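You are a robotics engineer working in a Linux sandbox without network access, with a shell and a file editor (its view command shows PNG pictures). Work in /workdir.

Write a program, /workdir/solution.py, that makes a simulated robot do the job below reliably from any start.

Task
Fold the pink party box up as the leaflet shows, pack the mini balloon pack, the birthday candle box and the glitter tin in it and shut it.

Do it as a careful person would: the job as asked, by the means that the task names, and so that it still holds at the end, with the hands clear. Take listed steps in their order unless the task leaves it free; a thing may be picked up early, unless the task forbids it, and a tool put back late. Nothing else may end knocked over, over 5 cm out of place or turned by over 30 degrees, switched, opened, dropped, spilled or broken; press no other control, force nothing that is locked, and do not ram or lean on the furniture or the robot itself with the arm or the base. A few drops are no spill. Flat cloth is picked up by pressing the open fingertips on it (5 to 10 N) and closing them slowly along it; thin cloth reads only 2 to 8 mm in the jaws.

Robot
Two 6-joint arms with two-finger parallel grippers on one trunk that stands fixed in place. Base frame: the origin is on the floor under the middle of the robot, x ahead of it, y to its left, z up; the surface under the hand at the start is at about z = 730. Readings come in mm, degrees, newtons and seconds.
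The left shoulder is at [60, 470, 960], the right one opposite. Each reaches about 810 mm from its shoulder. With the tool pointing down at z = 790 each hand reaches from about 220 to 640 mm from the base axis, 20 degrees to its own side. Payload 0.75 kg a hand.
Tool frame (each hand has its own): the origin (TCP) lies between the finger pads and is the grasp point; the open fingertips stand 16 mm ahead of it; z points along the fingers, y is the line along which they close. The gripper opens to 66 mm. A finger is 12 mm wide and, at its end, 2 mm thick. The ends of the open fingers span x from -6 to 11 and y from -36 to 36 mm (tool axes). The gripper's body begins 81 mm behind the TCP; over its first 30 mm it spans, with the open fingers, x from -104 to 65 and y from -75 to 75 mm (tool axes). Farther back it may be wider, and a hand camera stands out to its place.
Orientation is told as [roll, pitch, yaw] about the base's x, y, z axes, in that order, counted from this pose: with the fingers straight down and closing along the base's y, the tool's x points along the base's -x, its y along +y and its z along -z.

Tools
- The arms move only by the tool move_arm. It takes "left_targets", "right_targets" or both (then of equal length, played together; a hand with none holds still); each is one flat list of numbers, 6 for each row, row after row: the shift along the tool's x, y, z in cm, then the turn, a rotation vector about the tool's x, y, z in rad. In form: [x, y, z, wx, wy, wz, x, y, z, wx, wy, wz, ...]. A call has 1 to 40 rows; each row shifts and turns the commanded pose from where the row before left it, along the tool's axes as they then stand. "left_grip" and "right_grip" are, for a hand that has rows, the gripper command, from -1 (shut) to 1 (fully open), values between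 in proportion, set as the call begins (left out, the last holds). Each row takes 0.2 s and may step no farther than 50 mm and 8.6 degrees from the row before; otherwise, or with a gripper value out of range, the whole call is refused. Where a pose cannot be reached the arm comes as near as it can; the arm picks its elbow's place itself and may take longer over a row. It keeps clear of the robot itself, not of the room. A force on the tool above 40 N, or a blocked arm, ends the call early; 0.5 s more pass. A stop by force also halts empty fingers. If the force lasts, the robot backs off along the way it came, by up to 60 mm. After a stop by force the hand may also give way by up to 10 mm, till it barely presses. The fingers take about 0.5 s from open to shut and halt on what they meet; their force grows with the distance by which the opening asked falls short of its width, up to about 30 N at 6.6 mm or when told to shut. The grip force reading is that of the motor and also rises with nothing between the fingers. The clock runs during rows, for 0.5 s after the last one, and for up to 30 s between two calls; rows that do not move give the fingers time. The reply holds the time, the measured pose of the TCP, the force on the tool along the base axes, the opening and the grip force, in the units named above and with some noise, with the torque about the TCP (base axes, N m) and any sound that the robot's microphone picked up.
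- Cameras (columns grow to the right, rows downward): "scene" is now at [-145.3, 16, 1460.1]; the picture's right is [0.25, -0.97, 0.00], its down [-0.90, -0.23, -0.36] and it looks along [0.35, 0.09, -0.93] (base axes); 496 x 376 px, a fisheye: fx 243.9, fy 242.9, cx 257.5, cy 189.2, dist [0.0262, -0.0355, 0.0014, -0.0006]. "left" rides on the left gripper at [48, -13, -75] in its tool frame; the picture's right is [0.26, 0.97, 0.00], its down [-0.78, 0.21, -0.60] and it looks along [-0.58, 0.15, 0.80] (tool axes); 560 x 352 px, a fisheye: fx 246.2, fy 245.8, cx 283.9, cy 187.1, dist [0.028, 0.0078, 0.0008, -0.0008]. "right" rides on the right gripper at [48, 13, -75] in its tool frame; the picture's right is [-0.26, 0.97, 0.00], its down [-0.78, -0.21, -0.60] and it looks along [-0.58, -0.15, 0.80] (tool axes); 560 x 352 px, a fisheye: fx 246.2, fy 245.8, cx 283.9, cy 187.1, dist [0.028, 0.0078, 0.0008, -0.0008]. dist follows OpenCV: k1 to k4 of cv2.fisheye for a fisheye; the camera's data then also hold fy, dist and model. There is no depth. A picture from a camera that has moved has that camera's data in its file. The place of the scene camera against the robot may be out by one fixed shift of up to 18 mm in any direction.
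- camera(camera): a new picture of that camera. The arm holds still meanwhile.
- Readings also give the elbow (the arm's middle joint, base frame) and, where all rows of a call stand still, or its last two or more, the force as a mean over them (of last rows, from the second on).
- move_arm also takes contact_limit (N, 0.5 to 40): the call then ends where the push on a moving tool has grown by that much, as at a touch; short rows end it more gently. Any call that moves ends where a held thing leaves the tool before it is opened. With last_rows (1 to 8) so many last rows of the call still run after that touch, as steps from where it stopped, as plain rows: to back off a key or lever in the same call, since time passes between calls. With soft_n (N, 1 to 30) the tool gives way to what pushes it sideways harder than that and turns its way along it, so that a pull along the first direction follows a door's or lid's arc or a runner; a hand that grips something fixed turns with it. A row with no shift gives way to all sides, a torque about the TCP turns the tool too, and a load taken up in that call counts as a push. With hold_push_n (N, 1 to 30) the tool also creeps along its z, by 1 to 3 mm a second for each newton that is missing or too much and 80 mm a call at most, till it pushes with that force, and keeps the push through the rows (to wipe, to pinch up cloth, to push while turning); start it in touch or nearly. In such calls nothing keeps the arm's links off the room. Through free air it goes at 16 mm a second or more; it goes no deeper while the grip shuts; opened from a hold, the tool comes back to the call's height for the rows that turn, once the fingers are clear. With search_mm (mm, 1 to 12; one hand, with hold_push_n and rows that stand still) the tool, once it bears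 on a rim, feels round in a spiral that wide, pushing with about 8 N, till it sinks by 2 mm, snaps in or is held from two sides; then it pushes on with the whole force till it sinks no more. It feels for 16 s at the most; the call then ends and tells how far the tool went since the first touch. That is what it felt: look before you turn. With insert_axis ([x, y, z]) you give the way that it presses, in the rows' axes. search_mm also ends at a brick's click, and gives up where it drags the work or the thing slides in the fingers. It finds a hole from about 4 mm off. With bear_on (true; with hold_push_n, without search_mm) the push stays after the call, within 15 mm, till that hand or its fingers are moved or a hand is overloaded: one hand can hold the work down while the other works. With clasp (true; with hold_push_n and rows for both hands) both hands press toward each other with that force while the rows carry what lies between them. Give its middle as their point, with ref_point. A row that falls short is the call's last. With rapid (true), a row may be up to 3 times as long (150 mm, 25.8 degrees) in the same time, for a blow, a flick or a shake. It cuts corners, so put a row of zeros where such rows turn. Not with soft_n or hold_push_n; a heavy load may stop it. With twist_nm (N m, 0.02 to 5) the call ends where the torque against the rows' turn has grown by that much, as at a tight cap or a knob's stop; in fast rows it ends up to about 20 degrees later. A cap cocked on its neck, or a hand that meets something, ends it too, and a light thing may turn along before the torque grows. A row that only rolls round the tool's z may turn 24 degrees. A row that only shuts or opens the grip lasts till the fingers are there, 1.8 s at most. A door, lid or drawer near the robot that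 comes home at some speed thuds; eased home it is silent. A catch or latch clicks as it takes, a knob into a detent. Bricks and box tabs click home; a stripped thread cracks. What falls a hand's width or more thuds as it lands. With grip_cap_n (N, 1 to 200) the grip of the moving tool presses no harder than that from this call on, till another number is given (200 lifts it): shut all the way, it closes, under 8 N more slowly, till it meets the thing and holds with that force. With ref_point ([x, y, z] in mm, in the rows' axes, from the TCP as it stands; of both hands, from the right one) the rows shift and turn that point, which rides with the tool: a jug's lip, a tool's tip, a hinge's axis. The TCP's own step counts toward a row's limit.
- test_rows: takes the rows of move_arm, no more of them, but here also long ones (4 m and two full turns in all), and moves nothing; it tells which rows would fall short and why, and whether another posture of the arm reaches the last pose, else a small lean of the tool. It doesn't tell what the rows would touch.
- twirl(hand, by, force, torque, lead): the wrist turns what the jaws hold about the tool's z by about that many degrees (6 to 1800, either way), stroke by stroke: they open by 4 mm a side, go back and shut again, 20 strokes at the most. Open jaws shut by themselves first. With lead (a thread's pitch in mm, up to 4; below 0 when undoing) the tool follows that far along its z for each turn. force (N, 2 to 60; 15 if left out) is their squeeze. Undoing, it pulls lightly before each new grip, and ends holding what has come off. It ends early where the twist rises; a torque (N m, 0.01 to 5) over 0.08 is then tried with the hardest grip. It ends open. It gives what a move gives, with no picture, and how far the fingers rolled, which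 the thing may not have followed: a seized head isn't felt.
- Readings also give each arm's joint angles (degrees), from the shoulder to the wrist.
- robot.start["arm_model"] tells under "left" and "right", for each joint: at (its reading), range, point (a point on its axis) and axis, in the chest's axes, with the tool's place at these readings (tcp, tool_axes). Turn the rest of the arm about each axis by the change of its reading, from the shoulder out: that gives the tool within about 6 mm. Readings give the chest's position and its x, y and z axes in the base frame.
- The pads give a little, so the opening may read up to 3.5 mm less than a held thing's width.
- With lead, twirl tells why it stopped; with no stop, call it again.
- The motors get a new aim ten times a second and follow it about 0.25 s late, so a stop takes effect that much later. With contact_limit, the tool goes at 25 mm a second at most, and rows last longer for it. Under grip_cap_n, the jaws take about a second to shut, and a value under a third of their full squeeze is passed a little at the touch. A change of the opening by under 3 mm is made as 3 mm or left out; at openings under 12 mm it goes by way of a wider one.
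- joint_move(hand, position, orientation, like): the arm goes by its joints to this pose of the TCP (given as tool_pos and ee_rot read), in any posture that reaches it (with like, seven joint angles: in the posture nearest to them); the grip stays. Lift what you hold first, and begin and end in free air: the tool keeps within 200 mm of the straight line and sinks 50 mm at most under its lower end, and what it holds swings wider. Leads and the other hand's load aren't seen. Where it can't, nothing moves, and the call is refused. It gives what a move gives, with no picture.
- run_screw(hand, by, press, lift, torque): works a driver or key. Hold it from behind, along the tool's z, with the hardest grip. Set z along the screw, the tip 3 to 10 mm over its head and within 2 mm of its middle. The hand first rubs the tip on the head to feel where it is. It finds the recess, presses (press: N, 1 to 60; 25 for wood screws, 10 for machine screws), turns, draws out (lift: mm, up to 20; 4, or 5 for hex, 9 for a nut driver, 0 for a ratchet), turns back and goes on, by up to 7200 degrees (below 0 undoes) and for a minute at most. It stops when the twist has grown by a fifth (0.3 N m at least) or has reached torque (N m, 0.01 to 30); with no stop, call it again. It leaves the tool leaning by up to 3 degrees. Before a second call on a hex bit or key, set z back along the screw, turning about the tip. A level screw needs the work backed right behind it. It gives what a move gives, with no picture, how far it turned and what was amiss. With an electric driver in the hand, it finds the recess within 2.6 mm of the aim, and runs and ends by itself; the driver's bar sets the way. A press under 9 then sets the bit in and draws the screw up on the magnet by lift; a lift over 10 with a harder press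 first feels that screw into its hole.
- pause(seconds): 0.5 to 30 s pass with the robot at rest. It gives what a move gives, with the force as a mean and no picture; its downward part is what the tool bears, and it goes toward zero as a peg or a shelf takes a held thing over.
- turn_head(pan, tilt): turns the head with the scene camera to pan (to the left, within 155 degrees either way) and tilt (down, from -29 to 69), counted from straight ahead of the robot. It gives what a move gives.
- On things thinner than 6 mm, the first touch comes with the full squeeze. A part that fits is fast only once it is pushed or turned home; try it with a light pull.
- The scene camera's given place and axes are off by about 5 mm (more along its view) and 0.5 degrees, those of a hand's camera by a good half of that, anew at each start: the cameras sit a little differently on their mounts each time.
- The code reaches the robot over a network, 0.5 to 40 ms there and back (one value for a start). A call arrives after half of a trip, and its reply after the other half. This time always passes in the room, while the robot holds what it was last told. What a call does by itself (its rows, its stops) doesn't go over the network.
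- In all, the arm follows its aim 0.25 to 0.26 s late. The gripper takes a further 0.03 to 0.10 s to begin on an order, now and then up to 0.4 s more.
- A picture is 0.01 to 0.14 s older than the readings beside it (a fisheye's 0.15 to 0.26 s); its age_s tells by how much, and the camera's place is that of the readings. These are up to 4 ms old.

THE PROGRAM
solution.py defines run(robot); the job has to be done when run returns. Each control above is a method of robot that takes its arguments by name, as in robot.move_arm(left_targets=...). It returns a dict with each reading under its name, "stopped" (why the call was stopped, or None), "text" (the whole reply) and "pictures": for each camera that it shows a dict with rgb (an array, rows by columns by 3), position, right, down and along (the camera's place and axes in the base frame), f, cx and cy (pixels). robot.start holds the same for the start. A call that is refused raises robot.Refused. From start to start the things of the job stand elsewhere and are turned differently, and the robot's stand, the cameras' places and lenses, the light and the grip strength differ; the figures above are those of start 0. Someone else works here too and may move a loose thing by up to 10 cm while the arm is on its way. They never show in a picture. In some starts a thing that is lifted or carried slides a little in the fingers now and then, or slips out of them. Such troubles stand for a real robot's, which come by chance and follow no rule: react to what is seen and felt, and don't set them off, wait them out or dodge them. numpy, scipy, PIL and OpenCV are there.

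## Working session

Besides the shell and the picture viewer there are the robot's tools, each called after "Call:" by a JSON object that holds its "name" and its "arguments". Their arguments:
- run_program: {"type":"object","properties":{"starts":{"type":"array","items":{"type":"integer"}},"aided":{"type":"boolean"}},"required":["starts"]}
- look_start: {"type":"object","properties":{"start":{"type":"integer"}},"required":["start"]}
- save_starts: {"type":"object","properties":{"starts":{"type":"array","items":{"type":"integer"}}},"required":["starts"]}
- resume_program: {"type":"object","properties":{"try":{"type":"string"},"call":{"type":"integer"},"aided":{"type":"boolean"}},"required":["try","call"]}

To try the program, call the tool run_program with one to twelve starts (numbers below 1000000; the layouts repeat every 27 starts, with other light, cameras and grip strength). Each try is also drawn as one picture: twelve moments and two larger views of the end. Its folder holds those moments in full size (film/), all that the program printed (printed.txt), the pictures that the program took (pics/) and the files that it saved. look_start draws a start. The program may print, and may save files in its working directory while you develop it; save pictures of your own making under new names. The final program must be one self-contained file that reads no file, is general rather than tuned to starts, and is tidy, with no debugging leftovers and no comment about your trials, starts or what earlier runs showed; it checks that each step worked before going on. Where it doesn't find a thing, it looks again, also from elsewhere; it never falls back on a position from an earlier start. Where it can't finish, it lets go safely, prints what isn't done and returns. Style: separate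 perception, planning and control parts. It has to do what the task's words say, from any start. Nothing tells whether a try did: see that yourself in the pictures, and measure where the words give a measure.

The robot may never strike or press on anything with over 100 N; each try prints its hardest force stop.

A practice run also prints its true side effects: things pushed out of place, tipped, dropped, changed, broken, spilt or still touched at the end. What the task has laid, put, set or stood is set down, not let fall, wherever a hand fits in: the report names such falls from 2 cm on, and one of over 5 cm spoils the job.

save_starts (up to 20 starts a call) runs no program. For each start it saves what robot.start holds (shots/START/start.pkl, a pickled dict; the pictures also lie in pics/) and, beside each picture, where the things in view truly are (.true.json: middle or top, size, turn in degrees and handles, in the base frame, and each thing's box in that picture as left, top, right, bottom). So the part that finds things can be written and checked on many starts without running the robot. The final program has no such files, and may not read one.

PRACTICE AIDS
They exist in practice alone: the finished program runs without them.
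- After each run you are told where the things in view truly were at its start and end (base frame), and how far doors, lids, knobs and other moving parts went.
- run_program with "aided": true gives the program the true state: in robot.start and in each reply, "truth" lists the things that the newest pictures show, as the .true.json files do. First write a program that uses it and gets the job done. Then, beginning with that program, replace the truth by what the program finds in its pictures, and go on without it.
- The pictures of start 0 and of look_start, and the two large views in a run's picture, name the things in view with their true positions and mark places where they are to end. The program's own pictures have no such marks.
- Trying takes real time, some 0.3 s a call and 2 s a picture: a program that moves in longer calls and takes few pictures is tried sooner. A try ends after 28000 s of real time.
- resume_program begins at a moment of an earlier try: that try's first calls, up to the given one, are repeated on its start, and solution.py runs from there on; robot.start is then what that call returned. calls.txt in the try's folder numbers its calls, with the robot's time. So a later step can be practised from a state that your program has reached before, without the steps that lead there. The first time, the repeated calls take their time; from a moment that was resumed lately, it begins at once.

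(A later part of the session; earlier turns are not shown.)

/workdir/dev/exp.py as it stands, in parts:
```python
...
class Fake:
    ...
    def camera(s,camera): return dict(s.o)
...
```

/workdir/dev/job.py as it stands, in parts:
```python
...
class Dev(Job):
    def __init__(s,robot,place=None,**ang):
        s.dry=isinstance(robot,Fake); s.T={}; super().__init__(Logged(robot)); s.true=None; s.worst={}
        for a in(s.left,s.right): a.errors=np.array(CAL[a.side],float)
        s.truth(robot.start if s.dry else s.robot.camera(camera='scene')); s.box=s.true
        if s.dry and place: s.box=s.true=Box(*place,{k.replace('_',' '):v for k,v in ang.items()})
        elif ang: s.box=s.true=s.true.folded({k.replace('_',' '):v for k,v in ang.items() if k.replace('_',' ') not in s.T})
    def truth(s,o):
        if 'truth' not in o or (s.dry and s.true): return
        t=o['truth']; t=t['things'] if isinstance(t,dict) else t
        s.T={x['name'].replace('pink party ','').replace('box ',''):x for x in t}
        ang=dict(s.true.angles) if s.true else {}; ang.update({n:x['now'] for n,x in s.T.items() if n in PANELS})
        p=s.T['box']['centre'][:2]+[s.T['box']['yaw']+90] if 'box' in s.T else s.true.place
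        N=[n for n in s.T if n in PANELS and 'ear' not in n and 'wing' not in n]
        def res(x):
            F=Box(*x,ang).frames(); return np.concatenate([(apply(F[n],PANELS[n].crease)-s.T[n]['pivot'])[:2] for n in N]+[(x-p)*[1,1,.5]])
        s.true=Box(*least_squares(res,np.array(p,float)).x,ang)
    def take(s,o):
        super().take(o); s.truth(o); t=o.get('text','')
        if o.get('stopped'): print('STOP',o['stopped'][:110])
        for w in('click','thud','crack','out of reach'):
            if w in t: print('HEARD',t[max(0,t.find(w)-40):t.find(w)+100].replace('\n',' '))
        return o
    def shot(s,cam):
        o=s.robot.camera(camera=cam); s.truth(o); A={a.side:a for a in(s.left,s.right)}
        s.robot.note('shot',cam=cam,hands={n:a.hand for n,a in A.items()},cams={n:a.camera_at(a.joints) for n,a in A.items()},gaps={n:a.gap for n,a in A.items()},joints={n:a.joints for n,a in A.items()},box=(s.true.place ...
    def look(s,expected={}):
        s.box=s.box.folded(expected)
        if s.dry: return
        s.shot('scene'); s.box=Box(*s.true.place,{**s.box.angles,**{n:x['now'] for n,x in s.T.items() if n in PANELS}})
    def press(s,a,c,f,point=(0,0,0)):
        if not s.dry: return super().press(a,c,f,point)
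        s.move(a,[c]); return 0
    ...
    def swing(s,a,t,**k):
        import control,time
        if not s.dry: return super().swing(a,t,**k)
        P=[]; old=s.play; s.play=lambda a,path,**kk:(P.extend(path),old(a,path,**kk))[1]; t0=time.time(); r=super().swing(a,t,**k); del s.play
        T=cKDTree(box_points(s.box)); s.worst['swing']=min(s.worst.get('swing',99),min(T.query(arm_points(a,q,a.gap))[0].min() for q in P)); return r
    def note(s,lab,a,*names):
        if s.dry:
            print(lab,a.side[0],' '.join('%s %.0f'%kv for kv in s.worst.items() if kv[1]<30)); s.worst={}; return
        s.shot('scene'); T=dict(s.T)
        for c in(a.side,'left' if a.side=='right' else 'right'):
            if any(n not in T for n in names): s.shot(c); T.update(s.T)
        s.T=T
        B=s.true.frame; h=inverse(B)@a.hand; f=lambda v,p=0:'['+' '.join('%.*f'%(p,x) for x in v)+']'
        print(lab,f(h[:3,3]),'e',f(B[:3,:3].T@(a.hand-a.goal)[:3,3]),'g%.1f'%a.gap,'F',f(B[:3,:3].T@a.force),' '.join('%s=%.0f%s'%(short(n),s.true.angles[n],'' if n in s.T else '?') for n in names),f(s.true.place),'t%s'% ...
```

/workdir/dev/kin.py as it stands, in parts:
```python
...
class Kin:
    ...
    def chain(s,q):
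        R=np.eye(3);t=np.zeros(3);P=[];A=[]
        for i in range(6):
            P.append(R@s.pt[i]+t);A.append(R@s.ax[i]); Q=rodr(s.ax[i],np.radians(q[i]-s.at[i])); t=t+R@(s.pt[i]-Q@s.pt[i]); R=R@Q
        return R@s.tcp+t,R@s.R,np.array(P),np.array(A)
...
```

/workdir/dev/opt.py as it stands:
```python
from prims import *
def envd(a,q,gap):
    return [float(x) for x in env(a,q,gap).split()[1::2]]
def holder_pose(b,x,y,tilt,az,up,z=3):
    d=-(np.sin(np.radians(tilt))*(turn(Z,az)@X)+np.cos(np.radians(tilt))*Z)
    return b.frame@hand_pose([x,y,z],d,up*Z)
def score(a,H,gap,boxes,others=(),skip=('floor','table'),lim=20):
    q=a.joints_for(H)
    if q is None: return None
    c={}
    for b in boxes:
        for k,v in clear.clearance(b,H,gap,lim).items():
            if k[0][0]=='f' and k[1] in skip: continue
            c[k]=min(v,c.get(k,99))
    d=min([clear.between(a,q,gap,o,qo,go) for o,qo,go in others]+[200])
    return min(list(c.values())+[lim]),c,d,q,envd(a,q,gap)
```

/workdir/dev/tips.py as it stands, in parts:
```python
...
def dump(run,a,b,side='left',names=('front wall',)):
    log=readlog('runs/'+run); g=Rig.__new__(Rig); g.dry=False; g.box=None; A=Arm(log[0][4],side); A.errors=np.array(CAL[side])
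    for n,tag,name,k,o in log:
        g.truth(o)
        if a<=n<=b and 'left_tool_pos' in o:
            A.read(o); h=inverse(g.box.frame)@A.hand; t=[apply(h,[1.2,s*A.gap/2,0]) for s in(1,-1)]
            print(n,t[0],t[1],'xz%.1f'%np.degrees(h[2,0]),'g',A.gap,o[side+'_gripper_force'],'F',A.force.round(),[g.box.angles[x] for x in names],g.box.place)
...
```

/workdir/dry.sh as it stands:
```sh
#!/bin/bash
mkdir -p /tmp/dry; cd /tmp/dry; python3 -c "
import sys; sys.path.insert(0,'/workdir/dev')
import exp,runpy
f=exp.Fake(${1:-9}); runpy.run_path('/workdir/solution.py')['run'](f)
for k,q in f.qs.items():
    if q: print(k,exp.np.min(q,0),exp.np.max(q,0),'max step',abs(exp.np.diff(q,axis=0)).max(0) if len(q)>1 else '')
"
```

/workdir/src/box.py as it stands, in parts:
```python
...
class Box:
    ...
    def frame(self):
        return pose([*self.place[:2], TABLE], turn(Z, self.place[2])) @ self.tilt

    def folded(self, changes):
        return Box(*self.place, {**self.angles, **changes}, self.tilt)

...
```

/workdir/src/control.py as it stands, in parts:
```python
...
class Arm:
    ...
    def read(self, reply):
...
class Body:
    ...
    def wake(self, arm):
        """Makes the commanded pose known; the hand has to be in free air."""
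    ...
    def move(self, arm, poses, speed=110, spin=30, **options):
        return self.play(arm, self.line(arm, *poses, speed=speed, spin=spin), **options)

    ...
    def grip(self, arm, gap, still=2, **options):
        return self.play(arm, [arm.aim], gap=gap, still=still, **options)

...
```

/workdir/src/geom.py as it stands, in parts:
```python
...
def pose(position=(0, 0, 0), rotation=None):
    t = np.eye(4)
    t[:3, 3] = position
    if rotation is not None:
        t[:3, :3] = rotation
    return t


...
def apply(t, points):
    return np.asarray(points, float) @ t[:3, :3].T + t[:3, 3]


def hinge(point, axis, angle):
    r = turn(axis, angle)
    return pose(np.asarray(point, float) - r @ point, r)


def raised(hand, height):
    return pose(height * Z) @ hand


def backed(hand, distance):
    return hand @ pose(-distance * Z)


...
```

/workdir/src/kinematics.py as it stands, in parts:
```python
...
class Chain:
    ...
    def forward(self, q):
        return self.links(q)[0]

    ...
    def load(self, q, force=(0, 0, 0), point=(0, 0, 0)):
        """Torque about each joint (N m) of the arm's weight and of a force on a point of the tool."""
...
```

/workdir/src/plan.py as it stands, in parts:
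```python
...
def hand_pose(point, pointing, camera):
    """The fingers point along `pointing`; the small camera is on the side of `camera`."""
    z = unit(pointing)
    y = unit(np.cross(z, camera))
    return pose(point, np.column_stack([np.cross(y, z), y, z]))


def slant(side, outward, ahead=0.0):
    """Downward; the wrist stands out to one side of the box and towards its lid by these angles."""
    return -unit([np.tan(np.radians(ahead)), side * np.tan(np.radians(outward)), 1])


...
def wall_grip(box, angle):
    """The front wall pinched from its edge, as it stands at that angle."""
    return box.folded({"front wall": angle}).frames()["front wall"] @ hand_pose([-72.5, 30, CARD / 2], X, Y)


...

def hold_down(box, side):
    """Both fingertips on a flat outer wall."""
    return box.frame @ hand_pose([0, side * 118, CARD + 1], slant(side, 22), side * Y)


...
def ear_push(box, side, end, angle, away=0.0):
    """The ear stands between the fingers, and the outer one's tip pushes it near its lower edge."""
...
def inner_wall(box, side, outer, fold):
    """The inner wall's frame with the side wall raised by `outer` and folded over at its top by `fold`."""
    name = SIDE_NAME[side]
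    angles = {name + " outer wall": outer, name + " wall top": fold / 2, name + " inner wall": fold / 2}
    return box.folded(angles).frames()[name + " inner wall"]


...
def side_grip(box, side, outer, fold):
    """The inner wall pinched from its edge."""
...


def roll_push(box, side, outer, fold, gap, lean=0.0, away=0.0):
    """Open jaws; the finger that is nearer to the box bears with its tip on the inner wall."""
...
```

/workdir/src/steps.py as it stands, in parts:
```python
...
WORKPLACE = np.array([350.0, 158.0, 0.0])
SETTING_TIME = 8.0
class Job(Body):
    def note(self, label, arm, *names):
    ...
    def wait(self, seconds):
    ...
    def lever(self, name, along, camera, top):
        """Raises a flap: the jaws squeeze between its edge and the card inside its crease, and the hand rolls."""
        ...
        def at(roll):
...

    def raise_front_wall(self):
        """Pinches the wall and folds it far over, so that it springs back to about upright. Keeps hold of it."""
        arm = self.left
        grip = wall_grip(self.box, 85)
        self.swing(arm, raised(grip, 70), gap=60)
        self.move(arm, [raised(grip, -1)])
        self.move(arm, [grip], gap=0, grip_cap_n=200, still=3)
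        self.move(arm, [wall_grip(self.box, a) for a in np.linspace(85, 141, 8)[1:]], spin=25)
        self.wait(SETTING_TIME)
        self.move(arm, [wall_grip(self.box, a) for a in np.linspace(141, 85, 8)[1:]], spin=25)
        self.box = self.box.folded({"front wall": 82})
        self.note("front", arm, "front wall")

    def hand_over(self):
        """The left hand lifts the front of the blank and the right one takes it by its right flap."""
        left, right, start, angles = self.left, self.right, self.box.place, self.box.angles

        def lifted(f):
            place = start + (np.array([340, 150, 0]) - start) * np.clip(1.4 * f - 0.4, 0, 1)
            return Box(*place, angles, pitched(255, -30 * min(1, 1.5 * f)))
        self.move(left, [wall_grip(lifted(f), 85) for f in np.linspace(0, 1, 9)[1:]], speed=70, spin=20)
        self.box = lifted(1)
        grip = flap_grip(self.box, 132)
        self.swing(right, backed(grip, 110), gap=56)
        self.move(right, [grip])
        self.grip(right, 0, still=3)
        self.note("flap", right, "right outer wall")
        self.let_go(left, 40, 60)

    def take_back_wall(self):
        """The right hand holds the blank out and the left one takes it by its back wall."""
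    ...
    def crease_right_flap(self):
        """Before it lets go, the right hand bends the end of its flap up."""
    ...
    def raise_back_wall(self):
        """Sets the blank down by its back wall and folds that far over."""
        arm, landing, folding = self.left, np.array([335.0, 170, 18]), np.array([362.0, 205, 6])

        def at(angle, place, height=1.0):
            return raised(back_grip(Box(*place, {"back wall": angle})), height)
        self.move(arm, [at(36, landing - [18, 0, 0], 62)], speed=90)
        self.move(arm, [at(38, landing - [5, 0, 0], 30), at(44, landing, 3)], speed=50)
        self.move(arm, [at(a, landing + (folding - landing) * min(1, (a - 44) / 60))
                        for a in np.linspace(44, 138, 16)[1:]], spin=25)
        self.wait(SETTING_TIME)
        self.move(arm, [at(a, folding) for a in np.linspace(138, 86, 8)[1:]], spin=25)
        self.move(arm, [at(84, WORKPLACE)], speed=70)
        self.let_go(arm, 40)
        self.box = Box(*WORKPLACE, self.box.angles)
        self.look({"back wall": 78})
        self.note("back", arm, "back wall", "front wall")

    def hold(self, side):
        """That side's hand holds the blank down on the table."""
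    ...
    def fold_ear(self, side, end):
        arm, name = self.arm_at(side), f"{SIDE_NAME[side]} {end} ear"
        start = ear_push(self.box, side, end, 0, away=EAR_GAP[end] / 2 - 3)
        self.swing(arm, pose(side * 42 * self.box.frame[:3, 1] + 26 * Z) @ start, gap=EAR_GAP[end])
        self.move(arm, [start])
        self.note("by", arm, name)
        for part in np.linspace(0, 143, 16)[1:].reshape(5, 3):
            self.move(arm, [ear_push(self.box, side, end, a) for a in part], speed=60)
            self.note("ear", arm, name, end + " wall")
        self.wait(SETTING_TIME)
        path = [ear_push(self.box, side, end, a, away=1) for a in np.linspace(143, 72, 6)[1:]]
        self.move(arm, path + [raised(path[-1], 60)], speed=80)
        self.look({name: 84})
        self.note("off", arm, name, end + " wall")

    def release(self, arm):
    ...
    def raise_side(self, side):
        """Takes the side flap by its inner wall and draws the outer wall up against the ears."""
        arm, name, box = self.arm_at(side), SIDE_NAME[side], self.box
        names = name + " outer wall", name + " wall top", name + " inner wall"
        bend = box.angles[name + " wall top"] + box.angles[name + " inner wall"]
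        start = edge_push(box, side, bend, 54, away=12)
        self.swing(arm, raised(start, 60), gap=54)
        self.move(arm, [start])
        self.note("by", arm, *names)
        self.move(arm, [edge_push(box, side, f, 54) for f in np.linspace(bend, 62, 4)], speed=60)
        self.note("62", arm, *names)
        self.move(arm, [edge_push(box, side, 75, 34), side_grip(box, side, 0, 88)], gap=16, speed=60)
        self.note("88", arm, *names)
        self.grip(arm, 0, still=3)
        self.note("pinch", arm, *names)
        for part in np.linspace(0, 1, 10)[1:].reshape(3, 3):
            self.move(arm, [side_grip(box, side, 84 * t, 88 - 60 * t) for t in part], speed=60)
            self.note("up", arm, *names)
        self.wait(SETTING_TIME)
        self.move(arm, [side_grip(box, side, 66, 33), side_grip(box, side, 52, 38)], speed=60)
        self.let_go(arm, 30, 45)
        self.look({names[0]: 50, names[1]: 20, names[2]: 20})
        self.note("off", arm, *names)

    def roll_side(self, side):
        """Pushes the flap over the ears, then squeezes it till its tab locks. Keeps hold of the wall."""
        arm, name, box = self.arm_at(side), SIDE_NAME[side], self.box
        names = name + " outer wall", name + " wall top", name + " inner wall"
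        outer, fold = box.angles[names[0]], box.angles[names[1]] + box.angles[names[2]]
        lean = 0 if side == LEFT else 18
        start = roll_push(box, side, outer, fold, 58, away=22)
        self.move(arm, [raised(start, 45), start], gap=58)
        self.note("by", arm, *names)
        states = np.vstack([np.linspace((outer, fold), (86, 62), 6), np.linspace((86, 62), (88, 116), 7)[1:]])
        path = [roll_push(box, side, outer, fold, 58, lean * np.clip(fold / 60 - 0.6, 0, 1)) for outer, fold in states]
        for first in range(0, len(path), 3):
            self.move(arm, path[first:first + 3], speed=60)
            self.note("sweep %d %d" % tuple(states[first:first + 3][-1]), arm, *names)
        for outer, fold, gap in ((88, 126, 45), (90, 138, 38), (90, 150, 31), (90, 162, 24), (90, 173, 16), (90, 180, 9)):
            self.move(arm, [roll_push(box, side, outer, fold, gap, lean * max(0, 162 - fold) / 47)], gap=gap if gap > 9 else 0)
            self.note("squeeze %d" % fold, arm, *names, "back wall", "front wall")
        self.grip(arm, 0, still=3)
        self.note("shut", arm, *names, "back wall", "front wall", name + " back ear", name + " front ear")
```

```bash
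cd /workdir
python3 - <<'E'
s=open('src/plan.py').read()
s=s.replace('hand_pose([-72.5, 30, CARD / 2], X, Y)','hand_pose([-81.5, 30, CARD / 2], X, Y)')
s=s.replace('''def hold_down(''','''def tip_push(grip, held, gap):
    """Slack jaws, turned as in the grip `held`: the upper fingertip bears on the card where `grip` would pinch it."""
    down = -np.sign(held[2, 1])
    return pose(grip[:3, 3] + down * (held[:3, 1] * gap - grip[:3, 1] * CARD) / 2, held[:3, :3])


def hold_down(''')
open('src/plan.py','w').write(s)
s=open('src/steps.py').read()
s=s.replace('''    def raise_front_wall(self):''','''    def overfold(self, arm, grip_at, held, peak, gap, name):
        """The hand can't follow the wall any farther, so it slackens and a fingertip presses it on, for a while."""
        path = [tip_push(grip_at(a), grip_at(held), gap) for a in np.linspace(held, peak, 5)]
        self.move(arm, path[1:], gap=gap, speed=50)
        for _ in range(2):
            self.move(arm, [raised(arm.goal, (path[-1] - arm.hand)[2, 3])])
        self.note("peak", arm, name)
        self.wait(SETTING_TIME)
        self.move(arm, path[-2::-1], speed=50)
        self.move(arm, [grip_at(held)], gap=0, still=3)
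        self.note("held", arm, name)

    def raise_front_wall(self):''')
s=s.replace('''        self.move(arm, [wall_grip(self.box, a) for a in np.linspace(85, 141, 8)[1:]], spin=25)
        self.wait(SETTING_TIME)
        self.move(arm, [wall_grip(self.box, a) for a in np.linspace(141, 85, 8)[1:]], spin=25)
        self.box = self.box.folded({"front wall": 82})''','''        self.move(arm, [wall_grip(self.box, a) for a in np.linspace(85, 130, 8)[1:]], spin=25)
        self.note("130", arm, "front wall")
        self.overfold(arm, lambda a: wall_grip(self.box, a), 130, 153, 14, "front wall")
        self.move(arm, [wall_grip(self.box, a) for a in np.linspace(130, 90, 7)[1:]], spin=25)
        self.box = self.box.folded({"front wall": 90})''')
s=s.replace("wall_grip(lifted(f), 85)","wall_grip(lifted(f), 90)")
s=s.replace('''                        for a in np.linspace(44, 138, 16)[1:]], spin=25)
        self.wait(SETTING_TIME)
        self.move(arm, [at(a, folding) for a in np.linspace(138, 86, 8)[1:]], spin=25)
        self.move(arm, [at(84, WORKPLACE)], speed=70)''','''                        for a in np.linspace(44, 135, 16)[1:]], spin=25)
        self.note("135", arm, "back wall", "front wall")
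        self.overfold(arm, lambda a: at(a, folding, 0), 135, 151, 16, "back wall")
        self.move(arm, [at(a, folding) for a in np.linspace(135, 92, 8)[1:]], spin=25)
        self.move(arm, [at(91, WORKPLACE)], speed=70)''')
s=s.replace('self.look({"back wall": 78})','self.look({"back wall": 88})')
s=s.replace('''        self.note("by", arm, name)
        for part in np.linspace(0, 143, 16)[1:].reshape(5, 3):
            self.move(arm, [ear_push(self.box, side, end, a) for a in part], speed=60)
            self.note("ear", arm, name, end + " wall")
''','''        self.move(arm, [ear_push(self.box, side, end, a) for a in np.linspace(0, 143, 16)[1:]], speed=60)
        self.note("ear", arm, name, end + " wall")
''')
for k in('"62"','"88"','"pinch"','"by"'):
    s=s.replace('        self.note(%s, arm, *names)\n'%k,'')
s=s.replace('''        for part in np.linspace(0, 1, 10)[1:].reshape(3, 3):
            self.move(arm, [side_grip(box, side, 84 * t, 88 - 60 * t) for t in part], speed=60)
            self.note("up", arm, *names)
''','''        self.move(arm, [side_grip(box, side, 84 * t, 88 - 60 * t) for t in np.linspace(0, 1, 10)[1:]], speed=60)
        self.note("up", arm, *names)
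''')
s=s.replace('''        for first in range(0, len(path), 3):
            self.move(arm, path[first:first + 3], speed=60)
            self.note("sweep %d %d" % tuple(states[first:first + 3][-1]), arm, *names)
''','''        self.move(arm, path, speed=60)
        self.note("sweep", arm, *names)
''')
open('src/steps.py','w').write(s)
E
cat > solution.py <<'E'
import sys; sys.path.insert(0,'/workdir/dev')
from job import *
def run(robot):
    g=Dev(robot); L,R=g.left,g.right
    g.lever('left inner wall',20,-X,55); g.lever('front wall',30,Y,57); g.lever('front wall',30,Y,52)
    g.raise_front_wall(); g.hand_over(); g.take_back_wall(); g.crease_right_flap(); g.raise_back_wall()
    g.hold(LEFT); g.fold_ear(RIGHT,'back'); g.fold_ear(RIGHT,'front'); g.release(L); g.look(); g.hold(RIGHT); g.look()
    g.fold_ear(LEFT,'front'); g.fold_ear(LEFT,'back'); g.raise_side(LEFT); g.roll_side(LEFT)
E
./dry.sh 9 | uniq | grep -v "l $" | tr '\n' ';'
```

```text
lever l q5 27 lim 27;lever l plat 15 q5 22 lim 22;lever l plat 20 q5 23 lim 21 swing 30;130 l q5 28 lim 29;peak l lim 22;held l lim 24;front l lim 29;flap r board 25 lim 21;back l stand 24 board 29 lim 19;135 l stand 27 lim 24 swing 28;peak l plat 26 lim 27;held l plat 29 lim 28;hold 0.0 l q5 24 swing 23;ear r board 12 q5 22 lim 14 swing 16;off r board 29 q5 22 lim 15;ear r plat 29 board 16 lim 11 swing 16;off r lim 11;hold 0.0 r board 17 q5 25 lim 18 swing 22;ear l q5 27 lim 16 swing 27;off l q5 27 lim 18;ear l stand 26 swing 21;up l arms 24 q5 27 lim 19 swing 28;off l lim 28;sweep l lim 19;left [  -2.4   -1.    63.4  -40.8   22.2 -159.6] [ 50.   52.6 150.  144.5 106.7 126. ] max step [3.8 5.6 5.6 7.9 6.7 9.3];right [  24.2    4.4   54.7  -34.    21.9 -122.2] [ 65.2  60.9 115.9 125.8  94.3  51.5] max step [3.1 4.7 5.2 9.4 5.6 9.6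];
```

Call:
{"name": "run_program", "arguments": {"starts": [9], "aided": true}}

```text
start 9: the program ran to its end; ended at 283 s after 167 calls; force stops 1, the hardest at 40 N; side effects: partybox right side is still touched; partybox left side is still touched; partybox left inner is still touched; picture: runs/049_start9/film.png
truly, at the start (base frame, mm): pink party box middle [358.0, 220.0, 731.0], turned -92.0 degrees; mini balloon pack middle [347.0, -141.0, 747.0], turned 90.0 degrees; pink party box inside top [362.0, 220.0, 733.0], turned -92.0 degrees; birthday candle box middle [517.0, -151.0, 747.0], turned 83.0 degrees; glitter tin middle [432.0, -146.0, 747.0], turned 86.0 degrees; pink party box back wall middle [437.0, 218.0, 731.0], turned to -0.0 degrees (shut 90.0, open 0.0); pink party box right back ear middle [433.0, 116.0, 731.0], turned to 0.0 degrees (shut 90.0, open 0.0); pink party box front wall middle [280.0, 222.0, 731.0], turned to 0.0 degrees (shut 90.0, open 0.0); pink party box right outer wall middle [355.0, 109.0, 731.0], turned to -0.0 degrees (shut 90.0, open 0.0); pink party box left back ear middle [439.0, 320.0, 731.0], turned to 0.0 degrees (shut 90.0, open 0.0); pink party box left outer wall middle [362.0, 331.0, 731.0], turned to -0.0 degrees (shut 90.0, open 0.0); pink party box lid middle [515.0, 215.0, 731.0], turned to -0.0 degrees (shut 90.0, open 0.0); pink party box right wall top middle [354.0, 78.0, 731.0], turned to -0.0 degrees (shut 90.0, open 0.0); pink party box right front ear middle [278.0, 120.0, 731.0], turned to -0.0 degrees (shut 90.0, open 0.0); pink party box left wall top middle [362.0, 362.0, 731.0], turned to -0.0 degrees (shut 90.0, open 0.0); pink party box right lid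 wing middle [513.0, 124.0, 731.0], turned to 0.0 degrees (shut 90.0, open 0.0)
truly, at the end (base frame, mm): pink party box middle [349.0, 157.0, 731.0], turned -88.0 degrees; mini balloon pack middle [347.0, -141.0, 747.0], turned 90.0 degrees; pink party box inside top [353.0, 157.0, 733.0], turned -88.0 degrees; glitter tin middle [432.0, -146.0, 747.0], turned 86.0 degrees; pink party box left inner wall middle [346.0, 225.0, 768.0], turned to 122.6 degrees (shut 90.0, open 0.0); pink party box right outer wall middle [353.0, 46.0, 731.0], turned to -0.1 degrees (shut 90.0, open 0.0); pink party box left wall top middle [345.0, 238.0, 789.0], turned to 32.8 degrees (shut 90.0, open 0.0); pink party box left outer wall middle [345.0, 240.0, 759.0], turned to 90.2 degrees (shut 90.0, open 0.0); pink party box left front ear middle [310.0, 235.0, 762.0], turned to 89.7 degrees (shut 90.0, open 0.0); pink party box right wall top middle [354.0, 15.0, 732.0], turned to 5.5 degrees (shut 90.0, open 0.0); pink party box right inner wall middle [355.0, -5.0, 753.0], turned to 46.4 degrees (shut 90.0, open 0.0); pink party box right front ear middle [316.0, 72.0, 762.0], turned to 80.4 degrees (shut 90.0, open 0.0); pink party box left back ear middle [384.0, 238.0, 763.0], turned to 89.6 degrees (shut 90.0, open 0.0); pink party box right back ear middle [390.0, 76.0, 763.0], turned to 85.2 degrees (shut 90.0, open 0.0); pink party box front wall middle [291.0, 154.0, 758.0], turned to 76.6 degrees (shut 90.0, open 0.0); pink party box back wall middle [409.0, 159.0, 758.0], turned to 71.8 degrees (shut 90.0, open 0.0)
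truly, parts that move: pink party box back wall turns from 90 (shut) to 0 (open) degrees: -0 at the start, -0.1 to 133.3 on the way, 71.8 at the end; pink party box right back ear turns from 90 (shut) to 0 (open) degrees: 0 at the start, -0.6 to 144.3 on the way, 85.2 at the end; pink party box front wall turns from 90 (shut) to 0 (open) degrees: 0 at the start, 0 to 136.6 on the way, 76.6 at the end; pink party box right outer wall turns from 90 (shut) to 0 (open) degrees: -0 at the start, -5.3 to 2.7 on the way, -0.1 at the end; pink party box left back ear turns from 90 (shut) to 0 (open) degrees: 0 at the start, -1.7 to 144.2 on the way, 89.6 at the end; pink party box left outer wall turns from 90 (shut) to 0 (open) degrees: -0 at the start, -0.2 to 93 on the way, 90.2 at the end; pink party box lid turns from 90 (shut) to 0 (open) degrees: -0 at the start, -7.7 to 1.3 on the way, 0.7 at the end; pink party box right wall top turns from 90 (shut) to 0 (open) degrees: -0 at the start, -0 to 17.3 on the way, 5.5 at the end
130 [-32 30 27] e [2 -1 2] g1.8 F [-6 3 6] fw=129 [348 223 -1] t0
peak [-32 30 13] e [-1 -1 5] g15.3 F [-10 4 12] fw=135 [356 223 -2] t0
held [-41 30 25] e [0 1 1] g1.8 F [9 -3 -6] fw=125 [355 226 -0] t5
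front [-52 30 30] e [1 2 -1] g1.8 F [5 -5 -6] fw=85 [346 227 -1] t5
flap [-5 -131 131] e [1 1 0] g2.1 F [-4 -5 4] row=0 [378 150 -1] t32
back [91 74 231] e [-0 1 1] g2.1 F [2 0 4] bw=-0 [329 56 23] t22
135 [20 74 36] e [-1 -1 2] g2.1 F [4 0 4] bw=133 fw=79 [362 201 6] t1
STOP stopped in row 1 (left hand): the force on the tool passed its limit at 40 N (the readings are from after the 
peak [20 72 27] e [0 0 8] g16.8 F [-10 7 37] bw=132 [354 200 8] t0
held [24 75 32] e [-2 -1 -2] g2.1 F [-5 -0 0] bw=133 [359 200 8] t0
back [55 124 87] e [-2 -1 -6] g40.2 F [7 -1 -7] bw=75 fw=79 [347 155 2] t0
hold 1.3 [0 118 5] e [1 -1 -0] g60.3 F [-6 4 22]  [347 154 2] t0
ear [12 -40 18] e [1 -1 -0] g35.7 F [-8 -15 4] rbe=143 bw=72 [347 154 2] t0
off [12 -83 81] e [3 -3 -0] g36.0 F [-0 -1 -6] rbe=85 bw=72? [348 154 2] t0
ear [-17 -45 22] e [3 -3 0] g25.8 F [-10 -13 4] rfe=136 fw=78 [348 154 2] t0
off [-17 -84 81] e [-1 -1 0] g25.8 F [0 -1 -5] rfe=80 fw=76 [348 154 2] t0
hold 2.5 [-3 -118 7] e [0 2 -0] g59.7 F [-5 -4 20]  [349 157 2] t0
ear [-12 46 19] e [3 1 -0] g26.1 F [-3 3 4] lfe=138 fw=78 [349 157 2] t0
off [-13 85 79] e [0 -2 -1] g26.1 F [-2 -0 -6] lfe=81 fw=78 [348 157 2] t0
ear [16 39 23] e [1 -0 0] g36.0 F [-4 5 5] lbe=142 bw=71 [348 157 2] t0
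off [17 80 86] e [-1 -0 -2] g36.0 F [4 -2 -7] lbe=85 bw=71? [349 157 2] t0
up [-13 80 92] e [1 4 -1] g1.8 F [-5 9 2] low=82 lwt=1 liw=27 [349 156 2] t2
off [-14 119 128] e [0 -0 -2] g30.0 F [-1 -1 -5] low=47 lwt=1 liw=33 [349 157 2] t0
sweep [-14 72 49] e [0 -1 2] g57.9 F [0 -3 5] low=93 lwt=13 liw=99 [349 157 2] t0
squeeze 126 [-13 68 42] e [1 -1 2] g44.7 F [-3 3 4] low=90 lwt=11 liw=111 bw=71 fw=77 [349 157 2] t0
squeeze 138 [-11 67 35] e [3 -2 3] g37.8 F [-0 0 4] low=90 lwt=10 liw=122 bw=71 fw=77 [349 157 2] t0
squeeze 150 [-12 69 31] e [2 -2 5] g31.2 F [2 -4 7] low=90 lwt=14 liw=126 bw=71 fw=76 [349 157 2] t0
squeeze 162 [-12 71 30] e [2 -3 7] g26.4 F [0 -3 15] low=90 lwt=23 liw=124 bw=71 fw=76 [349 157 2] t0
squeeze 173 [-11 73 29] e [3 -5 10] g22.8 F [-1 -1 21] low=90 lwt=29 liw=123 bw=71 fw=76 [349 157 2] t0
squeeze 180 [-11 73 29] e [3 -5 10] g22.5 F [-1 -1 22] low=90 lwt=30 liw=122 bw=71 fw=76 [349 157 2] t0
shut [-11 74 28] e [3 -5 10] g21.0 F [-2 -1 22] low=90 lwt=33 liw=123 bw=72 fw=77 lbe=90 lfe=90 [349 157 2] t0
```

```bash
cd /workdir
python3 - <<'E'
s=open('src/plan.py').read()
s=s.replace('hand_pose([-81.5, 30, CARD / 2], X, Y)','hand_pose([-72.5, 30, CARD / 2], X, Y)')
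i=s.index('def tip_push('); j=s.index('def hold_down(')
s=s[:i]+s[j:]
s=s.replace('''    angles = {name + " outer wall": outer, name + " wall top": fold / 2, name + " inner wall": fold / 2}''','''    top = np.interp(fold, [0, 140, 165, 180], [0, 24, 48, 90])
    angles = {name + " outer wall": outer, name + " wall top": top, name + " inner wall": fold - top}''')
s+='''

def ear_draw(box, side, front, back):
    """The fingers lie across the top edges of both ears, with the walls at these angles: the hand's pose and gap."""
    name = SIDE_NAME[side]
    frames = box.folded({"front wall": front, "back wall": back}).frames()
    a, b = (apply(frames[f"{name} {end} ear"], [sign * 95.5, side * 116.6, CARD / 2])
            for end, sign in (("front", -1), ("back", 1)))
    hand = hand_pose((a + b) / 2, box.frame[:3, :3] @ slant(side, 48), side * box.frame[:3, 1])
    return hand @ pose([-8, 0, 9]), np.linalg.norm(a - b) - 6
'''
open('src/plan.py','w').write(s)
s=open('src/steps.py').read()
i=s.index('    def overfold('); j=s.index('    def raise_front_wall(')
s=s[:i]+s[j:]
s=s.replace('''        self.move(arm, [wall_grip(self.box, a) for a in np.linspace(85, 130, 8)[1:]], spin=25)
        self.note("130", arm, "front wall")
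        self.overfold(arm, lambda a: wall_grip(self.box, a), 130, 153, 14, "front wall")
        self.move(arm, [wall_grip(self.box, a) for a in np.linspace(130, 90, 7)[1:]], spin=25)
        self.box = self.box.folded({"front wall": 90})''','''        self.move(arm, [wall_grip(self.box, a) for a in np.linspace(85, 141, 8)[1:]], spin=25)
        self.wait(SETTING_TIME)
        self.move(arm, [wall_grip(self.box, a) for a in np.linspace(141, 85, 8)[1:]], spin=25)
        self.box = self.box.folded({"front wall": 82})''')
s=s.replace("wall_grip(lifted(f), 90)","wall_grip(lifted(f), 85)")
s=s.replace('''                        for a in np.linspace(44, 135, 16)[1:]], spin=25)
        self.note("135", arm, "back wall", "front wall")
        self.overfold(arm, lambda a: at(a, folding, 0), 135, 151, 16, "back wall")
        self.move(arm, [at(a, folding) for a in np.linspace(135, 92, 8)[1:]], spin=25)
        self.move(arm, [at(91, WORKPLACE)], speed=70)''','''                        for a in np.linspace(44, 138, 16)[1:]], spin=25)
        self.wait(SETTING_TIME)
        self.move(arm, [at(a, folding) for a in np.linspace(138, 86, 8)[1:]], spin=25)
        self.move(arm, [at(84, WORKPLACE)], speed=70)''')
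s=s.replace('self.look({"back wall": 88})','self.look({"back wall": 78})')
open('src/steps.py','w').write(s)
E
grep -n "" runs/049_start9/calls.txt | tail -48 | cut -d: -f2 | tr '\n' ';'
```

```text
120 207.3 s move_arm;121 208.4 s move_arm;122 212.2 s move_arm;123 212.3 s camera;124 220.8 s pause;125 223.1 s move_arm;126 223.1 s camera;127 223.1 s camera;128 226.7 s move_arm;129 227.8 s move_arm;130 231.6 s move_arm;131 231.6 s camera;132 240.1 s pause;133 242.4 s move_arm;134 242.4 s camera;135 242.5 s camera;136 242.5 s camera;137 242.5 s camera;138 248.2 s move_arm;139 249.4 s move_arm;140 251.3 s move_arm;141 252.2 s move_arm;142 253.7 s move_arm;143 256.1 s move_arm;144 256.1 s camera;145 264.6 s pause;146 266.1 s move_arm;147 267.8 s move_arm;148 267.8 s camera;149 267.9 s camera;150 269.6 s move_arm;151 273.7 s move_arm;152 273.7 s camera;153 275.0 s move_arm;154 275.0 s camera;155 275.0 s camera;156 276.2 s move_arm;157 276.2 s camera;158 277.5 s move_arm;159 277.5 s camera;160 278.8 s move_arm;161 278.8 s camera;162 280.0 s move_arm;163 280.0 s camera;164 280.8 s move_arm;165 280.8 s camera;166 282.6 s move_arm;167 282.6 s camera;
```

```bash
cd /workdir; python3 - <<'E'
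s=open('dev/job.py').read()
s=s.replace('''        elif ang: s.box''','''        elif run and not s.dry: s.restore(run,robot.start['t'])
        elif ang: s.box''')
s=s.replace("place=None,**ang):","place=None,run=None,**ang):")
s=s.replace('''    def truth(s,o):''','''    KEYS=('command','command_known','aim','lead','trim','push','push_point')
    states={}
    def keep(s):
        import pickle,copy
        s.states[s.now]=copy.deepcopy(([{k:getattr(a,k) for k in s.KEYS} for a in(s.left,s.right)],(s.box.place,s.box.angles,s.box.tilt),s.true.angles)); pickle.dump(s.states,open('states.pkl','wb'))
    def restore(s,run,t):
        import pickle
        S=pickle.load(open('/workdir/runs/%s/states.pkl'%run,'rb')); k=min(S,key=lambda k:abs(k-t)); assert abs(k-t)<.5,(t,list(S))
        for a,d in zip((s.left,s.right),S[k][0]): a.__dict__.update(d)
        s.box=Box(*S[k][1][0],*S[k][1][1:]); s.true=s.true.folded({n:v for n,v in S[k][2].items() if n not in s.T})
    def truth(s,o):''')
s=s.replace("super().take(o); s.truth(o);","super().take(o); s.truth(o); s.now=o.get('t',0); s.n+=1;")
s=s.replace("s.true=None; s.worst={}","s.true=None; s.worst={}; s.n=0; s.now=0")
s=s.replace("        s.T=T\n","        s.T=T; s.keep()\n")
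s=s.replace("o=s.robot.camera(camera=cam); s.truth(o);","o=s.robot.camera(camera=cam); s.truth(o); s.now=o.get('t',s.now);")
s=s.replace("print(lab,f(h[:3,3])","print('%.0fs'%s.now,lab,f(h[:3,3])")
open('dev/job.py','w').write(s)
E
cat > solution.py <<'E'
import sys; sys.path.insert(0,'/workdir/dev')
from job import *
N=('left outer wall','left wall top','left inner wall','back wall','front wall')
def run(robot):
    g=Dev(robot,(349,157,2),front_wall=77,back_wall=71,left_outer_wall=90,left_wall_top=13,left_inner_wall=99,right_wall_top=5,right_inner_wall=46,right_front_ear=80,right_back_ear=85,left_back_ear=90,left_front_ear=90); L,R=g.left,g.right
    box=g.box; side=LEFT; arm=L
    if g.dry: g.hold(RIGHT); g.swing(L,roll_push(box,side,88,116,58))
    else:
        R.push=-20*Z; R.command=R.chain.forward(R.joints-SAG*R.chain.load(R.joints,PUSH_GAIN*20*Z,TIP[:3,3])); g.wake(L)
    def at(gap,z): return box.frame@hand_pose([-14,side*(85-gap/2),z],-Z,X)
    def squeeze():
        for k in range(2):
            g.move(arm,[at(arm.gap-5,34)],gap=0,grip_cap_n=8,still=3); g.note('cap',arm,*N)
            for z in(28,22,16):
                arm.push=-18*Z; g.move(arm,[at(arm.gap-3,z)],still=1); g.note('wipe',arm,*N)
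            g.grip(arm,0,still=3,grip_cap_n=200); g.note('shut',arm,*N)
            arm.push=0*Z; g.move(arm,[at(30,16),at(30,16),at(32,36)],gap=32)
    g.move(arm,[roll_push(box,side,88,126,40)],gap=40)
    g.move(arm,[roll_push(box,side,90,136,32)],gap=32); g.note('v',arm,*N)
    squeeze()
    g.release(R); g.look()
    fw,bw=g.box.angles['front wall'],g.box.angles['back wall']
    H,gap=ear_draw(g.box,RIGHT,fw,bw)
    g.swing(R,raised(backed(H,50),30),gap=gap); g.move(R,[raised(H,14)]); g.press(R,H,6); g.note('ears',R,*N[3:],'right front ear','right back ear')
    for t in(.33,.66,1):
        H,gap=ear_draw(g.box,RIGHT,fw+(92-fw)*t,bw+(92-bw)*t); R.push=-(6+6*t)*Z
        g.move(R,[H]); g.grip(R,gap,still=1); g.note('draw',R,*N[3:],'right front ear','right back ear')
    squeeze()
E
./dry.sh 9 | uniq | grep -v "l $" | tr '\n' ';'
```

```text
hold 0.0 r board 15 lim 17;v l swing 3;ears r board 17 lim 18;draw r lim 21;draw r lim 20;left [  38.2   13.5   87.1    0.1   32.7 -140.6] [ 43.   26.2 122.1   0.7  80.6  37.9] max step [2.5 4.1 4.2 0.  3.4 6.9];right [  49.7   13.8   69.5    0.    30.  -100.9] [55.8 53.6 88.6 70.2 94.3 51. ] max step [1.5 4.8 3.5 8.  3.1 7.2];
```

Call:
{"name": "resume_program", "arguments": {"try": "runs/049_start9", "call": 152, "aided": true}}

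```text
start 9: the program ran to its end; ended at 320 s after 78 calls; force stops 1, the hardest at 40 N; side effects: partybox left side is still touched; partybox left inner is still touched; partybox right front ear is still touched; partybox right back ear is still touched; picture: runs/050_start9/film.png
truly, at the start (base frame, mm): pink party box middle [358.0, 220.0, 731.0], turned -92.0 degrees; mini balloon pack middle [347.0, -141.0, 747.0], turned 90.0 degrees; pink party box inside top [362.0, 220.0, 733.0], turned -92.0 degrees; birthday candle box middle [517.0, -151.0, 747.0], turned 83.0 degrees; glitter tin middle [432.0, -146.0, 747.0], turned 86.0 degrees; pink party box back wall middle [437.0, 218.0, 731.0], turned to -0.0 degrees (shut 90.0, open 0.0); pink party box right back ear middle [433.0, 116.0, 731.0], turned to 0.0 degrees (shut 90.0, open 0.0); pink party box front wall middle [280.0, 222.0, 731.0], turned to 0.0 degrees (shut 90.0, open 0.0); pink party box right outer wall middle [355.0, 109.0, 731.0], turned to -0.0 degrees (shut 90.0, open 0.0); pink party box left back ear middle [439.0, 320.0, 731.0], turned to 0.0 degrees (shut 90.0, open 0.0); pink party box left outer wall middle [362.0, 331.0, 731.0], turned to -0.0 degrees (shut 90.0, open 0.0); pink party box lid middle [515.0, 215.0, 731.0], turned to -0.0 degrees (shut 90.0, open 0.0); pink party box right wall top middle [354.0, 78.0, 731.0], turned to -0.0 degrees (shut 90.0, open 0.0); pink party box right front ear middle [278.0, 120.0, 731.0], turned to -0.0 degrees (shut 90.0, open 0.0); pink party box left wall top middle [362.0, 362.0, 731.0], turned to -0.0 degrees (shut 90.0, open 0.0); pink party box right lid wing middle [513.0, 124.0, 731.0], turned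 to 0.0 degrees (shut 90.0, open 0.0)
truly, at the end (base frame, mm): pink party box middle [351.0, 162.0, 742.0], turned -86.0 degrees; mini balloon pack middle [347.0, -141.0, 747.0], turned 90.0 degrees; pink party box inside top [355.0, 162.0, 743.0], turned -86.0 degrees; glitter tin middle [432.0, -146.0, 747.0], turned 86.0 degrees; pink party box left inner wall middle [346.0, 224.0, 787.0], turned to 108.9 degrees (shut 90.0, open 0.0); pink party box left outer wall middle [345.0, 242.0, 780.0], turned to 87.8 degrees (shut 90.0, open 0.0); pink party box left wall top middle [346.0, 237.0, 810.0], turned to 43.5 degrees (shut 90.0, open 0.0); pink party box right front ear middle [325.0, 66.0, 757.0], turned to 58.8 degrees (shut 90.0, open 0.0); pink party box right back ear middle [389.0, 73.0, 757.0], turned to 66.9 degrees (shut 90.0, open 0.0); pink party box left back ear middle [375.0, 240.0, 778.0], turned to 89.3 degrees (shut 90.0, open 0.0); pink party box right outer wall middle [359.0, 52.0, 731.0], turned to 7.3 degrees (shut 90.0, open 0.0); pink party box right wall top middle [361.0, 21.0, 732.0], turned to 5.5 degrees (shut 90.0, open 0.0); pink party box right inner wall middle [362.0, 1.0, 753.0], turned to 46.3 degrees (shut 90.0, open 0.0); pink party box right lid wing middle [412.0, 62.0, 835.0], turned to 0.1 degrees (shut 90.0, open 0.0); pink party box front wall middle [299.0, 155.0, 769.0], turned to 89.2 degrees (shut 90.0, open 0.0); pink party box back wall middle [403.0, 162.0, 769.0], turned to 88.8 degrees (shut 90.0, open 0.0)
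truly, parts that move: pink party box back wall turns from 90 (shut) to 0 (open) degrees: -0 at the start, -0.1 to 133.3 on the way, 88.8 at the end; pink party box right back ear turns from 90 (shut) to 0 (open) degrees: 0 at the start, -0.6 to 144.3 on the way, 66.9 at the end; pink party box front wall turns from 90 (shut) to 0 (open) degrees: 0 at the start, 0 to 136.6 on the way, 89.2 at the end; pink party box right outer wall turns from 90 (shut) to 0 (open) degrees: -0 at the start, -5.3 to 7.3 on the way, 7.3 at the end; pink party box left back ear turns from 90 (shut) to 0 (open) degrees: 0 at the start, -1.7 to 144.2 on the way, 89.3 at the end; pink party box left outer wall turns from 90 (shut) to 0 (open) degrees: -0 at the start, -0.2 to 93 on the way, 87.8 at the end; pink party box lid turns from 90 (shut) to 0 (open) degrees: -0 at the start, -7.7 to 1.3 on the way, 0.7 at the end; pink party box right wall top turns from 90 (shut) to 0 (open) degrees: -0 at the start, -0 to 17.3 on the way, 5.5 at the end
277s v [-13 67 40] e [1 -1 2] g32.1 F [-4 3 5] low=93 lwt=10 liw=120 bw=71 fw=76 [349 157 2] t0
278s cap [-13 71 37] e [1 -1 3] g27.3 F [1 -2 7] low=90 lwt=11 liw=128 bw=71 fw=76 [349 157 2] t0
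280s wipe [-13 72 30] e [1 -1 2] g25.5 F [1 -1 20] low=90 lwt=26 liw=123 bw=71 fw=76 [349 157 2] t0
281s wipe [-13 72 26] e [1 -2 4] g26.1 F [2 -2 22] low=90 lwt=33 liw=119 bw=72 fw=76 [349 157 2] t0
282s wipe [-12 72 20] e [2 -2 4] g26.4 F [-2 -0 25] low=90 lwt=38 liw=117 bw=72 fw=76 [349 157 2] t0
283s shut [-12 74 18] e [2 1 2] g21.0 F [1 -1 22] low=90 lwt=43 liw=119 bw=72 fw=77 [349 157 2] t0
286s cap [-14 71 34] e [-0 -1 -0] g27.0 F [3 -6 -2] low=90 lwt=31 liw=118 bw=72 fw=77 [349 156 2] t2
287s wipe [-15 73 26] e [-1 -0 -2] g25.2 F [1 -4 11] low=90 lwt=37 liw=116 bw=72 fw=77 [349 157 2] t0
288s wipe [-15 73 24] e [-1 -1 2] g24.9 F [1 -3 20] low=90 lwt=40 liw=115 bw=72 fw=77 [349 157 2] t0
289s wipe [-14 72 19] e [-0 -2 3] g25.2 F [0 -2 23] low=90 lwt=42 liw=115 bw=73 fw=77 [349 157 2] t0
290s shut [-14 75 16] e [-0 1 -0] g18.6 F [1 -2 19] low=90 lwt=46 liw=119 bw=73 fw=77 [349 157 2] t0
299s ears [-1 -69 53] e [-2 3 -0] g51.3 F [-7 -7 11] bw=73? fw=77 rfe=80 rbe=88 [350 153 2] t6
301s draw [-3 -71 50] e [-1 2 -1] g40.8 F [-4 -4 11] bw=81 fw=77 rfe=80 rbe=85 [351 154 3] t6
303s draw [-3 -71 47] e [1 2 -1] g30.6 F [-0 -1 13] bw=83 fw=81 rfe=78 rbe=83 [351 153 3] t6
305s draw [-3 -72 44] e [1 1 -0] g19.8 F [-3 -4 17] bw=86 fw=88 rfe=76 rbe=82 [351 154 3] t6
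306s cap [-15 75 35] e [1 1 1] g17.7 F [1 -3 -0] low=90 lwt=35 liw=129 bw=86 fw=88 [351 154 3] t5
307s wipe [-15 78 21] e [-2 -1 -7] g14.1 F [2 -5 5] low=90 lwt=44 liw=127 bw=86 fw=88 [350 156 4] t0
309s wipe [-15 80 17] e [-3 -1 -5] g10.2 F [3 -7 5] low=90 lwt=54 liw=123 bw=86 fw=88 [350 156 4] t0
310s wipe [-16 80 12] e [-3 -2 -4] g8.4 F [5 -8 11] low=90 lwt=60 liw=120 bw=86 fw=88 [350 156 4] t0
312s shut [-16 80 12] e [-3 -2 -4] g8.4 F [4 -8 10] low=90 lwt=60 liw=119 bw=86 fw=88 [350 156 4] t0
314s cap [-16 77 32] e [-2 6 -2] g15.0 F [4 -5 -0] low=90 lwt=45 liw=123 bw=86? fw=90 [350 157 4] t1
315s wipe [-17 81 24] e [-3 3 -4] g9.0 F [-0 -3 9] low=90 lwt=58 liw=122 bw=86? fw=90 [350 158 4] t0
316s wipe [-17 80 20] e [-3 -0 -2] g9.0 F [2 -7 16] low=90 lwt=60 liw=119 bw=86? fw=90 [350 158 4] t0
317s wipe [-17 80 14] e [-4 0 -2] g9.0 F [-1 -6 15] low=90 lwt=61 liw=119 bw=88 fw=90 [350 159 4] t0
318s shut [-17 80 13] e [-3 0 -3] g8.1 F [2 -5 15] low=90 lwt=62 liw=118 bw=88 fw=90 [350 159 4] t0
```

```bash
cd /workdir
grep -E " (310|312|318)\.[0-9] s" runs/050_start9/calls.txt | tr '\n' ';'
cat > solution.py <<'E'
import sys; sys.path.insert(0,'/workdir/dev')
from job import *
N=('left outer wall','left wall top','left inner wall','back wall','front wall')
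def run(robot):
    g=Dev(robot,run='050_start9'); L,R=g.left,g.right
    box=g.box; side=LEFT; arm=L
    arm.aim=arm.joints.copy(); H=arm.hand; arm.push=-8*Z
    top=apply(box.frame,[-14,85,56]); ax=box.frame[:3,0]
    for r in(5,10,14,18,22):
        g.move(arm,[hinge(H[:3,3],ax,min(r,5))@H if r<=5 else hinge(top,ax,r-5)@hinge(H[:3,3],ax,5)@H],still=2); g.note('roll %d'%r,arm,*N)
    g.move(arm,[H],still=2); g.note('back',arm,*N)
    g.grip(arm,24); g.note('open',arm,*N)
    g.move(arm,[raised(H,24)]); g.grip(arm,0,still=4,grip_cap_n=14); g.note('cap',arm,*N)
    for z in(16,8,0):
        arm.push=-28*Z; g.move(arm,[raised(H,z)],still=1); g.note('wipe',arm,*N)
E
```

```text
209 310.2 s move_arm;210 310.2 s camera;213 312.7 s move_arm;228 318.4 s move_arm;229 318.4 s camera;
```

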